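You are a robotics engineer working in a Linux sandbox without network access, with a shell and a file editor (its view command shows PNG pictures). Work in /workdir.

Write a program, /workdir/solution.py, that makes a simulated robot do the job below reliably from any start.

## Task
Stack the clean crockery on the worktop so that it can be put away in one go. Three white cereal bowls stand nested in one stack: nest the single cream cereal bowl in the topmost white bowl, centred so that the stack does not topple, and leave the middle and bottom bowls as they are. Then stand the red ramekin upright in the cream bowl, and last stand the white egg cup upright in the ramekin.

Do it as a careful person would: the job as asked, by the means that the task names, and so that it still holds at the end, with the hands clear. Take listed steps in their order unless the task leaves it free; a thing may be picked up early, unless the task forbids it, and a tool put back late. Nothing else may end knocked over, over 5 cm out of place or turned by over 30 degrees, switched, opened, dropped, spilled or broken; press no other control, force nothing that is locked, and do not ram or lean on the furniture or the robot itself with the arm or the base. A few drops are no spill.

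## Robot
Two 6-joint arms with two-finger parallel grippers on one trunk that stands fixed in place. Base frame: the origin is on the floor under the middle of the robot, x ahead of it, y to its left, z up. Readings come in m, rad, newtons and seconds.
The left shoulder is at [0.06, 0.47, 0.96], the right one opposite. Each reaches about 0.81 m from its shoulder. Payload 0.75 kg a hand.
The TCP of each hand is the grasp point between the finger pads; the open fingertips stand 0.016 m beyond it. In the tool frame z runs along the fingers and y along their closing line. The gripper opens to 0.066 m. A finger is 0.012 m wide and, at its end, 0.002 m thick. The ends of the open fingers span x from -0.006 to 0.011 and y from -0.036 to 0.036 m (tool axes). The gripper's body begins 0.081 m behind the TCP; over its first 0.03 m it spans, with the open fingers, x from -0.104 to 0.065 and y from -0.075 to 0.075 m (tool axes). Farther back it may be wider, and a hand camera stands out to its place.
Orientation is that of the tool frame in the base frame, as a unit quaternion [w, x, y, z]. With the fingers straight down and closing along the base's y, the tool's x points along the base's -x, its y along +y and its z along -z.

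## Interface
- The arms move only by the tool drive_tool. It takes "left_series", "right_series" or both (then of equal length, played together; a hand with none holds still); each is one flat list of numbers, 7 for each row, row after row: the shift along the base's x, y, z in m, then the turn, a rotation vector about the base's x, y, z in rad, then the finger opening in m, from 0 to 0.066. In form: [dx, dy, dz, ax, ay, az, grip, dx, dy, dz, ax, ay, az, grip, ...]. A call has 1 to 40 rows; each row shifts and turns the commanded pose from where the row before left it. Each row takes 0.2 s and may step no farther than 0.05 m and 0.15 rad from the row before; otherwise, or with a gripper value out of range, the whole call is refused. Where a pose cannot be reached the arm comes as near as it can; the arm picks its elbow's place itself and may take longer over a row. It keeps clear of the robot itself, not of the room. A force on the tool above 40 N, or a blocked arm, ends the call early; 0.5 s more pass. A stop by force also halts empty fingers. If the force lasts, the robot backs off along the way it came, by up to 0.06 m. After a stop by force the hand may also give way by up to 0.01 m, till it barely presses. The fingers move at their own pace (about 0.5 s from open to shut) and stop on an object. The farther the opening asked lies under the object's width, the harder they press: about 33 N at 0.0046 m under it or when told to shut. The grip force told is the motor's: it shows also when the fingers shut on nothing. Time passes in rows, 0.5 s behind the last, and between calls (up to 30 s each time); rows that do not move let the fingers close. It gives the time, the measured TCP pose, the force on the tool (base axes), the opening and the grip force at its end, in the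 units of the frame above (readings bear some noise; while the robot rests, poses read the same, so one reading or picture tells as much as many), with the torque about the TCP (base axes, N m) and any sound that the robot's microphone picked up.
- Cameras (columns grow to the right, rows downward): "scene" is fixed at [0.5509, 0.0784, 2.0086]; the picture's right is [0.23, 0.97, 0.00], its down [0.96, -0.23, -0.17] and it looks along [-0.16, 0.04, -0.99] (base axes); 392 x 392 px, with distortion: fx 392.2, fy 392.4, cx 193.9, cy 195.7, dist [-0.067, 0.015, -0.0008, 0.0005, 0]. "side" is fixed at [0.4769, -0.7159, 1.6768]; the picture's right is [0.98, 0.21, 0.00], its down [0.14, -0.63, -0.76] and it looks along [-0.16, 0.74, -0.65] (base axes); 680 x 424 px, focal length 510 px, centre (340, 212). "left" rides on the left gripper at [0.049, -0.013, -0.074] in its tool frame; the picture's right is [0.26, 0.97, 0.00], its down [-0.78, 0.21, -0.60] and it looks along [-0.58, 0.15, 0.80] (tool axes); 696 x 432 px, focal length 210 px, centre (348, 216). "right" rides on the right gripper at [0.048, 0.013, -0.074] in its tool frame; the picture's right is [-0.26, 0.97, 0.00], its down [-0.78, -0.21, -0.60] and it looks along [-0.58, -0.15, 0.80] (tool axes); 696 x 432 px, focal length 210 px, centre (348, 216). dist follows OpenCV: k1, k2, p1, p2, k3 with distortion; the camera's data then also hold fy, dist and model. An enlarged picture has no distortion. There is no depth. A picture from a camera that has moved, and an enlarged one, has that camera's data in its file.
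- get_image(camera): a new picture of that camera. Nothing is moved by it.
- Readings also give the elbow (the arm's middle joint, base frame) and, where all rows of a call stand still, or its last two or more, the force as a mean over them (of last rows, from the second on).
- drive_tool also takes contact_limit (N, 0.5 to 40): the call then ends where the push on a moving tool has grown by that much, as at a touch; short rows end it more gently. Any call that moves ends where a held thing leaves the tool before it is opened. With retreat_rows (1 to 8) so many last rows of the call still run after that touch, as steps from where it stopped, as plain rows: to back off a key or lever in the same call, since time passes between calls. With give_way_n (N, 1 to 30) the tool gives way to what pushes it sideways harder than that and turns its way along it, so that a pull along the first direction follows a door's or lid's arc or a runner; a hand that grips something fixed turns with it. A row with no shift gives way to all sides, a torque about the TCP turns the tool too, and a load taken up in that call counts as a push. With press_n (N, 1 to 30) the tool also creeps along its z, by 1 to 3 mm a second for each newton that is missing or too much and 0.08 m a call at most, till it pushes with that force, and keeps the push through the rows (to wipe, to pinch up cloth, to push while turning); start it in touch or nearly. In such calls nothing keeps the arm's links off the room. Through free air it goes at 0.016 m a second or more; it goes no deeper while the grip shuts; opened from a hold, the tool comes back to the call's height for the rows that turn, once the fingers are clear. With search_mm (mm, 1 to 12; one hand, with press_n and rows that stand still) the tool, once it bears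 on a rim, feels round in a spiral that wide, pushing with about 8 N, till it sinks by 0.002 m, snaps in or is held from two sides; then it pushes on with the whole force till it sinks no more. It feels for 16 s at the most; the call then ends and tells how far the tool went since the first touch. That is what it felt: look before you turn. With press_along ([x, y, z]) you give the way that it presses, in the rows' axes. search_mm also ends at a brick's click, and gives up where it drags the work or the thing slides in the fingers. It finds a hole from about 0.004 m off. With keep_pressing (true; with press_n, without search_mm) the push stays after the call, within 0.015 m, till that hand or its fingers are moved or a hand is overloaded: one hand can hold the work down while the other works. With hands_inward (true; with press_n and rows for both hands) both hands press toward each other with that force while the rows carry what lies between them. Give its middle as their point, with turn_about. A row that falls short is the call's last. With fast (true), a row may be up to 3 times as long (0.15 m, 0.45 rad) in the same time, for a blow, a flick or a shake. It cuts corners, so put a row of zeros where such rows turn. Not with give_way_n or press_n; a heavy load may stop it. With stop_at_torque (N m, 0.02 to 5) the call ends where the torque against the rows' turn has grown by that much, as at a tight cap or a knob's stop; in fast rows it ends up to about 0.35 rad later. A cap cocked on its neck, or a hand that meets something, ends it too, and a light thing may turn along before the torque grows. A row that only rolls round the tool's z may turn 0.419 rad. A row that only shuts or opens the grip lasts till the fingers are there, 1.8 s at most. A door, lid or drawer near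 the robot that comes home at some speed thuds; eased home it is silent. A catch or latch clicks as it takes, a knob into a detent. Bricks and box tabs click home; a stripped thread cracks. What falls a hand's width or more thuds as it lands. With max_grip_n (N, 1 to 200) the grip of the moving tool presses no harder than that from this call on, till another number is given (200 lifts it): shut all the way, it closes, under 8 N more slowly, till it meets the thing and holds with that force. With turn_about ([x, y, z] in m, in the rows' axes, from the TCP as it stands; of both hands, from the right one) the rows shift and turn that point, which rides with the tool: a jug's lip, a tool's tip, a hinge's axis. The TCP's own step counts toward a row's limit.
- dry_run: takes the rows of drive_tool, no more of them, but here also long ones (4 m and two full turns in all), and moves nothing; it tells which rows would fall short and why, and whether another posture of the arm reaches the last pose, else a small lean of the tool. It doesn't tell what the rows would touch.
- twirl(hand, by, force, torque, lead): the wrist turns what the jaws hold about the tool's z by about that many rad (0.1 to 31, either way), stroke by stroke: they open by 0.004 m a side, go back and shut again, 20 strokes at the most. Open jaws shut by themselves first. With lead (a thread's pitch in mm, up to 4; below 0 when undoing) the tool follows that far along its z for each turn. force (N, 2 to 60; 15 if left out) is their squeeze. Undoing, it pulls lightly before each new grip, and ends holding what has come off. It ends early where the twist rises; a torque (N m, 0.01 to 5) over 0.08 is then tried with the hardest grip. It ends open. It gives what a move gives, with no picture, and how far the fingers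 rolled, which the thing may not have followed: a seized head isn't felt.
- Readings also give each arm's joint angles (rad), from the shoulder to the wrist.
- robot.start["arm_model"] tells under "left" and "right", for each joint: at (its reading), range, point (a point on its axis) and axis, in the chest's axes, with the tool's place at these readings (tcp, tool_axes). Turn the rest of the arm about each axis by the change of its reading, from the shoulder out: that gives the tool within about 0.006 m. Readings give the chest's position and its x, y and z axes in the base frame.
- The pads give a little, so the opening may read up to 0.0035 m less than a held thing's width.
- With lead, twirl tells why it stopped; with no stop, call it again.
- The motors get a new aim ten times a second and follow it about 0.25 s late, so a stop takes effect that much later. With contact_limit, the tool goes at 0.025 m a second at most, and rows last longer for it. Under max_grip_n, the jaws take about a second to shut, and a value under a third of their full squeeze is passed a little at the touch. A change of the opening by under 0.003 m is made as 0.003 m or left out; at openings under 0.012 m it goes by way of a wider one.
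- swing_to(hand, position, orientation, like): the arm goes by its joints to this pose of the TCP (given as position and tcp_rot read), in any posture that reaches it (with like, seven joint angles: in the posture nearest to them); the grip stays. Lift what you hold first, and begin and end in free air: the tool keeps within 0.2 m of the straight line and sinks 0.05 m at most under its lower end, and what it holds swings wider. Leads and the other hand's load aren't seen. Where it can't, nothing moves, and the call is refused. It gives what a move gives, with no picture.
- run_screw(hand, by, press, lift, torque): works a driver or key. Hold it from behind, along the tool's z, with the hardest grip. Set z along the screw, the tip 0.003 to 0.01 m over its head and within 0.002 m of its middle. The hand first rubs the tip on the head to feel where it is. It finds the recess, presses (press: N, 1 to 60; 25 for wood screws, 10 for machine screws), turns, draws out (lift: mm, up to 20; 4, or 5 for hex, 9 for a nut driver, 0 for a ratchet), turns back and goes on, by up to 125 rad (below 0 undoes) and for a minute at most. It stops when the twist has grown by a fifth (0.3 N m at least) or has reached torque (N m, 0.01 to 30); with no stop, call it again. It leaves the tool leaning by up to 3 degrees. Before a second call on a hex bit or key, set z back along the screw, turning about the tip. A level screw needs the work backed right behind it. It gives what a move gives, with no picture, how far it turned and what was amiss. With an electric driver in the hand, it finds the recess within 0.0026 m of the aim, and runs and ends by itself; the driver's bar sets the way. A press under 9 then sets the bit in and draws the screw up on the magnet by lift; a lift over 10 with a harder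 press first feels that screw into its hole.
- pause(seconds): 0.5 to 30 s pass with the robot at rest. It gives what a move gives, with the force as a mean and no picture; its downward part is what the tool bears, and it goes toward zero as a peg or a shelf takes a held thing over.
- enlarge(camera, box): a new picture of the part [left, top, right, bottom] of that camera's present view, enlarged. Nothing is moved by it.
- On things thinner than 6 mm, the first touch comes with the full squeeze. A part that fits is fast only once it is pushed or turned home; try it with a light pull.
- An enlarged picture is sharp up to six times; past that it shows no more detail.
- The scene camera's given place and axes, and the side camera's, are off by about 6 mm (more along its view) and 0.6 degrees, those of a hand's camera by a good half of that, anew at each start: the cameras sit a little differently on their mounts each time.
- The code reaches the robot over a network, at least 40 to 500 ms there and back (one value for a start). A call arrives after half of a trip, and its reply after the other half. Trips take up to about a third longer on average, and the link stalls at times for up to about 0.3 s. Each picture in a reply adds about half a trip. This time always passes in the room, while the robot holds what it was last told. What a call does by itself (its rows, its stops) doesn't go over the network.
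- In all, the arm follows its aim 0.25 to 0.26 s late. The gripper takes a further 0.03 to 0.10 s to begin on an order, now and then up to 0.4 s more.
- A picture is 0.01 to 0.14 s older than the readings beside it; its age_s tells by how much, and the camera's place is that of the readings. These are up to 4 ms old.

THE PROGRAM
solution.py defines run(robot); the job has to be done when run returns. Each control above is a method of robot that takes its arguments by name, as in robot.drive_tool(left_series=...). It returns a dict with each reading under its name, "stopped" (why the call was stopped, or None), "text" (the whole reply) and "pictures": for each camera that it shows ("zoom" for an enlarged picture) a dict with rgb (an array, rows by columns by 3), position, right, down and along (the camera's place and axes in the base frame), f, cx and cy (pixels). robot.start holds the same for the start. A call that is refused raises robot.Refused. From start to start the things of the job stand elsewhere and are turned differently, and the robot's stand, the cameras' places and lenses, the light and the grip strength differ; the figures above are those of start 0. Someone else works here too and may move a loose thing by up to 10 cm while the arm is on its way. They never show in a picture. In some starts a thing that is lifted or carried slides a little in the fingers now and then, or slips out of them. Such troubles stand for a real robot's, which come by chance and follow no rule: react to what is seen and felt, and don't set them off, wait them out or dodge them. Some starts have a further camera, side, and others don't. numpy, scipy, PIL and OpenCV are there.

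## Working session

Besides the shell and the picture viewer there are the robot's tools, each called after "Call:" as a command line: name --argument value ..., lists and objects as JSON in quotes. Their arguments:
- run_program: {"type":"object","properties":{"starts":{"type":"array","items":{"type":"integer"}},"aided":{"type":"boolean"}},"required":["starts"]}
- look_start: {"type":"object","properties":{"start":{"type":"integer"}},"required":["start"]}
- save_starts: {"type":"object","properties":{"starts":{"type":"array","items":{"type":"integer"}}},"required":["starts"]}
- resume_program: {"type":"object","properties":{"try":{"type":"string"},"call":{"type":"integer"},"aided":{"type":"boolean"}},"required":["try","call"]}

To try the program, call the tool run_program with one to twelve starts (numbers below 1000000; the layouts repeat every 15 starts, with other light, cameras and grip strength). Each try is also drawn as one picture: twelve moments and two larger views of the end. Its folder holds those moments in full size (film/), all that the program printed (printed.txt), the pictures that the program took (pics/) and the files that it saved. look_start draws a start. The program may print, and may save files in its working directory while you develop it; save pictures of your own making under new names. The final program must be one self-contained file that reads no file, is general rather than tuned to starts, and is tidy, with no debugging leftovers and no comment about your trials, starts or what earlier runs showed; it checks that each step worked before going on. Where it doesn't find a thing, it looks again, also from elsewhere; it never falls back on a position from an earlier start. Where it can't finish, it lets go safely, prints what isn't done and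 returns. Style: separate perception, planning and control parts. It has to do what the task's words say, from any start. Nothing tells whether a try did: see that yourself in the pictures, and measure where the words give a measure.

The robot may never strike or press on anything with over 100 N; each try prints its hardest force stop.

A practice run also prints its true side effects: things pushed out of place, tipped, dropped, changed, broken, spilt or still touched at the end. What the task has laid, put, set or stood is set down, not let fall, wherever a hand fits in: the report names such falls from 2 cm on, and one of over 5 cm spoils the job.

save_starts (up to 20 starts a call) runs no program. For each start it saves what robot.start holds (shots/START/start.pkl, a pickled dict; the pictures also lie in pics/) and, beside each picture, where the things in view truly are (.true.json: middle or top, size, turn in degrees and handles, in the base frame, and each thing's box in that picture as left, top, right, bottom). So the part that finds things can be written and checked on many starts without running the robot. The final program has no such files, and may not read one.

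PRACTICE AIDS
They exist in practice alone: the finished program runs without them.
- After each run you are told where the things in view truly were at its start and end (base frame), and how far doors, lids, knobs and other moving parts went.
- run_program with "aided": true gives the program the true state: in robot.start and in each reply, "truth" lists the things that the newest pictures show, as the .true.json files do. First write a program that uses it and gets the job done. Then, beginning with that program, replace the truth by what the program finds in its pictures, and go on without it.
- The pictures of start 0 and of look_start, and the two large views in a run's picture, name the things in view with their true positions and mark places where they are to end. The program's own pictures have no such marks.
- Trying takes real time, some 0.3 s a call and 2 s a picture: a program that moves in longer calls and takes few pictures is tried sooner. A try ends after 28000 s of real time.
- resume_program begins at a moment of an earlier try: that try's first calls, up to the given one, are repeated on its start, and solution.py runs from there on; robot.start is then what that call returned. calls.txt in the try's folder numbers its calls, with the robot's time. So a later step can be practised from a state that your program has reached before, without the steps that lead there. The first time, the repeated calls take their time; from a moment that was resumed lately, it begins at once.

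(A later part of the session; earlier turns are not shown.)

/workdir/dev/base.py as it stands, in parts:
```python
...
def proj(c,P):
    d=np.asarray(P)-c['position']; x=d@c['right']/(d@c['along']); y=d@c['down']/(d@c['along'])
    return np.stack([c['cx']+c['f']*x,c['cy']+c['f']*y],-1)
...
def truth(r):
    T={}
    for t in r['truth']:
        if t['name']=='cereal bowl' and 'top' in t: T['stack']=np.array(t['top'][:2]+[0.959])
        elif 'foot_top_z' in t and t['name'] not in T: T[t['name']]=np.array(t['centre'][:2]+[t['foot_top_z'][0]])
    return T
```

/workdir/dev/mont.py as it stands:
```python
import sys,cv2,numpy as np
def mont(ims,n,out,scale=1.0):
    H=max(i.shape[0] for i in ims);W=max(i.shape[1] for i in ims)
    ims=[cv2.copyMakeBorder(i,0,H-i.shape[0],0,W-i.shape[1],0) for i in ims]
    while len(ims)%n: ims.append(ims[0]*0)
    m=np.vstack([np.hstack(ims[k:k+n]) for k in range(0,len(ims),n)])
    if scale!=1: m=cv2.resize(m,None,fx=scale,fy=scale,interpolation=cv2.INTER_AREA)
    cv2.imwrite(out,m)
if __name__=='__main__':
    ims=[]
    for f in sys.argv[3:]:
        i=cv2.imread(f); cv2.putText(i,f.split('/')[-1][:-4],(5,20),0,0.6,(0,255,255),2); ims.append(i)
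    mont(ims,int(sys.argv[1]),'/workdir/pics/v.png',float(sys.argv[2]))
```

```bash
cd /workdir; cat > dev/prof.py <<'E'
import numpy as np,pickle,sys,cv2
sys.path.insert(0,'/workdir/dev')
from base import *
from mont import mont
from scipy.optimize import least_squares
from scipy.ndimage import map_coordinates
np.set_printoptions(precision=1,suppress=True,linewidth=200)
log=pickle.load(open('/workdir/runs/003_start5/log.pkl','rb')); T=truth(log[0][2])
Z=[l[2]['pictures']['zoom'] for l in log if l[0]=='enlarge'][:4]
def circ(c,o,r,z,n=180):
    a=np.linspace(0,2*np.pi,n); return proj(c,o+np.c_[r*np.cos(a),r*np.sin(a),z+0*a])
# hand-picked rim outline and silhouette points (pixels in the enlarged side pictures)
def rays(c,U):
    U=np.array(U,float); return c['along']+np.outer((U[:,0]-c['cx'])/c['f'],c['right'])+np.outer((U[:,1]-c['cy'])/c['f'],c['down'])
out=[]
for c,name,R,H in zip(Z,T,(0.0745,0.0745,0.0445,0.0245),(0.068,0.068,0.046,0.062)):
    im=c['rgb'].astype(float); g=cv2.GaussianBlur(im.max(2),(0,0),1.2)
    mask=(g>(88 if name!='ramekin' else 200))|((im[...,0]-im[...,1])>18)
    if name=='ramekin':
        m=mask.astype(np.uint8); cs,_=cv2.findContours(m,cv2.RETR_EXTERNAL,cv2.CHAIN_APPROX_NONE); m*=0; cv2.drawContours(m,[max(cs,key=cv2.contourArea)],-1,1,-1); mask=m>0
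    out.append((c,name,R,H,mask))
pickle.dump((out,T),open('/tmp/masks.pkl','wb'))
ims=[]
for c,name,R,H,mask in out:
    # shift so that the rim's far arc meets the outline, then carve r(z)
    sd=cv2.distanceTransform(mask.astype(np.uint8),cv2.DIST_L2,5)-cv2.distanceTransform((~mask).astype(np.uint8),cv2.DIST_L2,5)
    a=np.arctan2(c['along'][1],c['along'][0])+np.linspace(-1.5,1.5,60)
    def f(x):
        o=T[name]+x[0]*c['right']+x[1]*c['down']
        u=proj(c,o+np.c_[(R-0.0015+x[2])*np.cos(a),(R-0.0015+x[2])*np.sin(a),H-0.0015+0*a])
        return map_coordinates(sd,[u[:,1]-.5,u[:,0]-.5],order=1,mode='nearest')-0.0015*c['f']/np.linalg.norm(o-c['position'])
    r=min((least_squares(f,[dx,dy,0],loss='cauchy',x_scale=0.001,bounds=([-1,-1,-.002],[1,1,.002])) for dx in(-.01,0,.01) for dy in(-.01,0,.01)),key=lambda r:r.cost)
    o=T[name]+r.x[0]*c['right']+r.x[1]*c['down']; print(name,r.x*1e3,r.cost)
    prof=[]
    for z in np.arange(-0.049 if name=='stack' else 0,H,0.003):
        lo=0
        for rr in np.arange(0.003,0.08,0.0002):
            u=circ(c,o,rr,z)
            if np.percentile(map_coordinates(sd,[u[:,1]-.5,u[:,0]-.5],order=1,mode='nearest'),3)<0 and name!='stack': break
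            lo=rr
        prof.append((round(lo*1e3,1),round(z*1e3)))
    print([(float(a),b) for a,b in prof])
    v=np.clip(c['rgb'][:,:,::-1]*1.5,0,255).astype(np.uint8).copy()
    cs,_=cv2.findContours(mask.astype(np.uint8),cv2.RETR_EXTERNAL,cv2.CHAIN_APPROX_NONE); cv2.drawContours(v,cs,-1,(0,255,0),1)
    for rr,z in {'ramekin':[(.0405,.046),(.035,.006)],'egg cup':[(.023,.062),(.022,0.002)]}.get(name,[(.073,.068),(.03,.008)]):
        for p in circ(c,o,rr,z,50): cv2.circle(v,tuple(p.astype(int)),1,(255,0,0),-1)
    ims.append(v)
mont(ims,2,'/workdir/pics/v.png')
E
python3 dev/prof.py
```

```text
cereal bowl [  1.9 -11.4   1.3] 6.719016142695307
[(12.4, 0), (16.2, 3), (20.0, 6), (23.8, 9), (28.0, 12), (31.8, 15), (35.8, 18), (39.6, 21), (43.8, 24), (47.8, 27), (51.6, 30), (55.6, 33), (60.0, 36), (64.0, 39), (68.4, 42), (71.4, 45), (72.6, 48), (73.6, 51), (74.4, 54), (74.8, 57), (75.4, 60), (75.8, 63), (75.6, 66)]
stack [  1.5 -10.5   1.9] 46.803045080559876
[(79.8, -49), (79.8, -46), (79.8, -43), (79.8, -40), (79.8, -37), (79.8, -34), (79.8, -31), (79.8, -28), (79.8, -25), (79.8, -22), (79.8, -19), (79.8, -16), (79.8, -13), (79.8, -10), (79.8, -7), (79.8, -4), (79.8, -1), (79.8, 2), (79.8, 5), (79.8, 8), (79.8, 11), (79.8, 14), (79.8, 17), (79.8, 20), (79.8, 23), (79.8, 26), (79.8, 29), (79.8, 32), (79.8, 35), (79.8, 38), (79.8, 41), (79.8, 44), (79.8, 47), (79.8, 50), (79.8, 53), (79.8, 56), (79.8, 59), (79.8, 62), (79.8, 65)]
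ramekin [-0.3 -8.8  0.8] 1.414794594998057
[(42.6, 0), (43.2, 3), (43.6, 6), (43.6, 9), (43.8, 12), (43.8, 15), (43.8, 18), (43.8, 21), (44.0, 24), (44.2, 27), (44.4, 30), (44.6, 33), (45.0, 36), (45.2, 39), (45.2, 42), (44.8, 45)]
egg cup [ 1.5 -7.8  1.2] 2.3371625955607036
[(20.8, 0), (20.6, 3), (19.4, 6), (18.6, 9), (17.8, 12), (17.6, 15), (17.4, 18), (17.6, 21), (18.2, 24), (19.0, 27), (20.0, 30), (21.2, 33), (19.6, 36), (17.6, 39), (15.4, 42), (13.0, 45), (10.8, 48), (8.8, 51), (7.2, 54), (6.0, 57), (5.8, 60)]
```

View /workdir/pics/v.png

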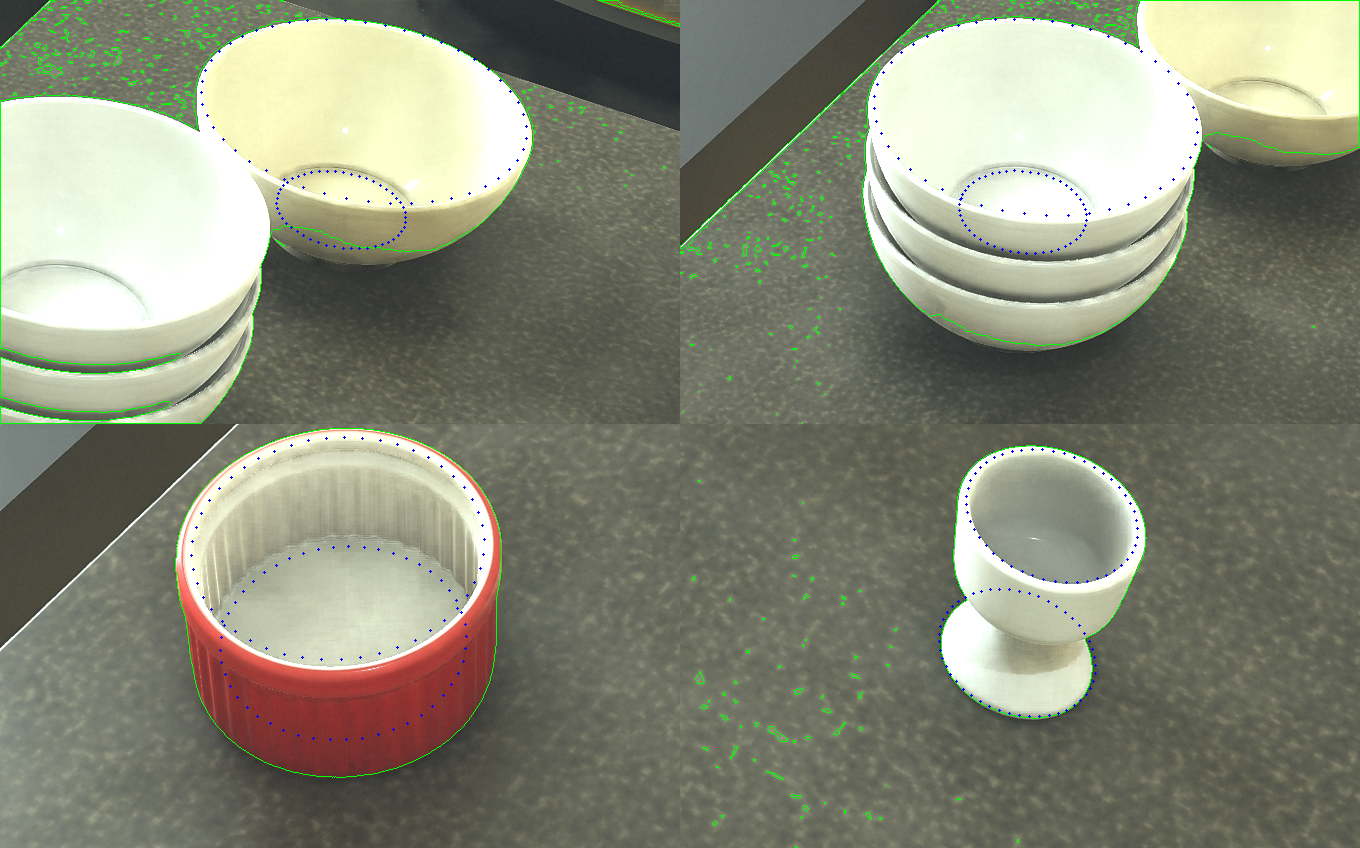

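```bash
mkdir -p /workdir/src; cd /workdir; cat > src/a_head.py <<'E'
"""Stack the crockery: cream bowl into the white stack, ramekin into it, egg cup into the ramekin.

Models      shapes of the crockery and of the hand, kinematics of the arms
Perception  outlines of those shapes are fitted to the edges in the pictures
Planning    choice of arm, grasp and way, by reach and clearance
Control     moves, guided by the hand's camera, and the check after each step
"""
import itertools
from dataclasses import dataclass, field, replace

import cv2
import numpy as np
from scipy import ndimage
from scipy.spatial.transform import Rotation

UP = np.array([0.0, 0.0, 1.0])
WORKTOP = 0.91
OPEN = 0.066


def turn(vector):
    """Rotation matrix of a rotation vector."""
    return Rotation.from_rotvec(vector).as_matrix()


def turn_vector(matrix):
    return Rotation.from_matrix(matrix).as_rotvec()


def unit(vector):
    return vector / np.maximum(np.linalg.norm(vector, axis=-1, keepdims=True), 1e-12)


def angle_between(a, b):
    return float(np.arccos(np.clip(a @ b, -1.0, 1.0)))


def turn_onto(a, b):
    """The smallest rotation that takes direction a to direction b."""
    return turn(unit(np.cross(a, b)) * angle_between(a, b))


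@dataclass(frozen=True)
class Pose:
    p: np.ndarray
    R: np.ndarray = field(default_factory=lambda: np.eye(3))

    def __matmul__(self, other):
        return Pose(self.p + self.R @ other.p, self.R @ other.R)

    def inverse(self):
        return Pose(-self.R.T @ self.p, self.R.T)

    def outward(self, points):
        """Points of this frame, in the outer frame."""
        return points @ self.R.T + self.p

    def inward(self, points):
        """Points of the outer frame, in this frame."""
        return (points - self.p) @ self.R

    def shifted(self, shift):
        return Pose(self.p + shift, self.R)

    def towards(self, other, share):
        return Pose(self.p + share * (other.p - self.p), turn(share * turn_vector(other.R @ self.R.T)) @ self.R)

    @property
    def axis(self):
        return self.R[:, 2]

    @property
    def tilt(self):
        return angle_between(self.axis, UP)


E
cat > src/b_models.py <<'E'
# ---------------------------------------------------------------- models

class Shape:
    """A body of revolution. Its section (radius, height in mm) runs from the middle of the foot
    up the outside, over the rim and down the inside. The origin is the middle of the foot."""
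    CELL = 0.0005
    MARGIN = 0.02

    def __init__(self, section, rings=(), red=False):
        corners = np.array(section, float) / 1000
        along = np.r_[0, np.cumsum(np.linalg.norm(np.diff(corners, axis=0), axis=1))]
        steps = np.arange(0, along[-1], 0.0003)
        line = np.c_[np.interp(steps, along, corners[:, 0]), np.interp(steps, along, corners[:, 1])]
        self.line = ndimage.gaussian_filter1d(line, 2.0, axis=0, mode="nearest")
        tangent = unit(np.gradient(self.line, axis=0))
        self.normal = np.c_[tangent[:, 1], -tangent[:, 0]]
        self.radius, self.height = self.line.max(0)
        self.rings = np.array(rings, float).reshape(-1, 2) / 1000
        self.red = red
        size = np.ceil((self.line.max(0) + [self.MARGIN, 2 * self.MARGIN]) / self.CELL).astype(int)
        solid = np.zeros((size[1], size[0]), np.uint8)
        outline = np.r_[[[0, self.line[0, 1]]], self.line, [[0, self.line[-1, 1]]]] + [0, self.MARGIN]
        cv2.fillPoly(solid, [np.round(outline / self.CELL * 16).astype(np.int32)], 1, shift=4)
        inside, outside = ndimage.distance_transform_edt(solid), ndimage.distance_transform_edt(1 - solid)
        self.field = np.where(solid > 0, 1 - inside, outside) * self.CELL

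    def distance(self, points):
        """Signed distance from the surface, for points in the shape's frame."""
        r = np.hypot(points[..., 0], points[..., 1]) / self.CELL
        z = (points[..., 2] + self.MARGIN) / self.CELL
        ri, zi = np.minimum(r, self.field.shape[1] - 1), np.clip(z, 0, self.field.shape[0] - 1)
        return self.field[(zi + 0.5).astype(int), (ri + 0.5).astype(int)] + np.hypot(r - ri, z - zi) * self.CELL

    def contour(self, eye, spacing):
        """Points where lines of sight from the eye graze the surface, and the normals there."""
        reach, bearing = max(np.hypot(eye[0], eye[1]), 1e-6), np.arctan2(eye[1], eye[0])
        (r, z), (nr, nz) = self.line.T, self.normal.T
        level = nr * r + nz * (z - eye[2])
        angles = np.arange(0.25, np.pi * self.radius / spacing * 2) * spacing / self.radius / 2
        facing = level[:, None] - (nr * reach)[:, None] * np.cos(angles)
        row, column = np.nonzero(facing[:-1] * facing[1:] < 0)
        share = facing[row, column] / (facing[row, column] - facing[row + 1, column])
        steep = np.nonzero(np.abs(level) < np.abs(nr) * reach)[0]
        index = np.r_[row + share, steep]
        angle = np.r_[angles[column], np.arccos(level[steep] / (nr[steep] * reach))]
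        index, angle = np.r_[index, index], bearing + np.r_[angle, -angle]
        r, z, nr, nz = (np.interp(index, np.arange(len(v)), v) for v in (r, z, nr, nz))
        points = np.c_[r * np.cos(angle), r * np.sin(angle), z]
        normals = np.c_[nr * np.cos(angle), nr * np.sin(angle), nz]
        cells = np.round(np.c_[points / spacing, normals * 0.9]).astype(int)
        keep = np.unique(cells, axis=0, return_index=True)[1]
        return points[keep], normals[keep]

    def skin(self, spacing=0.012):
        """Points all over the surface."""
        rows = self.line[:: int(spacing / 0.0003 / 2)]
        return np.concatenate([circle(r, z, max(3, int(2 * np.pi * r / spacing))) for r, z in rows])


def circle(radius, height, count):
    angle = np.arange(count) * 2 * np.pi / count
    return np.c_[radius * np.cos(angle), radius * np.sin(angle), np.full(count, height)]


BOWL_SECTION = [(0, 0), (34, 0), (35, 4), (44, 9.5), (52, 16.5), (59, 25), (65, 35), (69.5, 45), (72.5, 55), (74.5, 65),
                (74, 67.5), (72.7, 68), (71.3, 67.3), (70.7, 65), (69, 56), (66, 46.5), (61.8, 37), (56, 27.5), (49.5, 19.5),
                (42, 13.5), (32, 9), (30, 8), (0, 8)]
RAMEKIN_SECTION = [(0, 0), (39, 0), (41.5, 2), (42.5, 8), (43, 22), (43.5, 36), (44.5, 39), (44.6, 43), (43.6, 45.4), (42, 46),
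                   (40.4, 45.3), (39.6, 43), (39.3, 36), (38, 10), (36, 7.5), (0, 7.5)]
EGG_CUP_SECTION = [(0, 0), (20, 0), (21, 1.5), (20.3, 3.5), (14, 8), (9.5, 14), (9, 19), (12, 25), (18, 30), (22, 36), (23.7, 45),
                   (24.5, 59), (24, 61.3), (22.8, 62), (21.6, 61.3), (21, 59), (20.3, 45), (18, 37), (12, 31), (0, 28)]
BOWL = Shape(BOWL_SECTION)
RAMEKIN = Shape(RAMEKIN_SECTION, red=True)
EGG_CUP = Shape(EGG_CUP_SECTION)
NEST_PITCH = 0.0245

E
cat > dev/fitprof.py <<'E'
import sys,pickle
sys.path.insert(0,'/workdir/dev')
from base import pose,truth,rv
from mont import mont
exec(open('/workdir/src/a_head.py').read()+open('/workdir/src/b_models.py').read())
np.set_printoptions(precision=1,suppress=True,linewidth=200)
log=pickle.load(open('/workdir/runs/003_start5/log.pkl','rb')); T=truth(log[0][2])
pics=[(n,list(r['pictures'].items())[0]) for n,k,r in log[1:] if r['pictures']]
for i,(n,(cam,c)) in enumerate(pics): print(i,cam,end='; ')
def things(egg2=False):
    t=[(BOWL,Pose(T['cereal bowl'])),(RAMEKIN,Pose(T['ramekin'])),(EGG_CUP,Pose(np.array([.595,-.082,.91]) if egg2 else T['egg cup']))]
    return t+[(BOWL,Pose(T['stack']-[0,0,k*NEST_PITCH])) for k in range(3)]
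ims=[]
for i in (16,17,18,19,20,24,25,26,28,29,30,35):
    c=pics[i][1][1]; v=c['rgb'][:,:,::-1].copy(); A=np.stack([c['right'],c['down'],c['along']],1)
    th=things(i>20)
    for sh,ps in th:
        P,N=sh.contour(ps.inward(c['position']),0.003); P=ps.outward(P)
        ray=P[:,None]+unit(c['position']-P)[:,None]*np.arange(0.002,0.15,0.0015)[:,None]
        vis=np.all([s2.distance(p2.inward(ray)).min(1)>-0.0003 for s2,p2 in th],0)
        d=(P[vis]-c['position'])@A; d=d[d[:,2]>0.02]; u=d[:,:2]/d[:,2:]*c['f']+[c['cx'],c['cy']]
        for p in u: cv2.circle(v,tuple(p.astype(int)),1,(0,255,0),-1)
    ims.append(v)
mont(ims,3,'/workdir/pics/v.png',0.8)
E
python3 dev/fitprof.py
```

```text
0 zoom; 1 zoom; 2 zoom; 3 zoom; 4 right; 5 left; 6 right; 7 left; 8 right; 9 left; 10 right; 11 left; 12 zoom; 13 zoom; 14 zoom; 15 zoom; 16 right; 17 right; 18 right; 19 right; 20 right; 21 right; 22 right; 23 right; 24 right; 25 right; 26 right; 27 right; 28 left; 29 left; 30 left; 31 left; 32 left; 33 left; 34 left; 35 left; 
```

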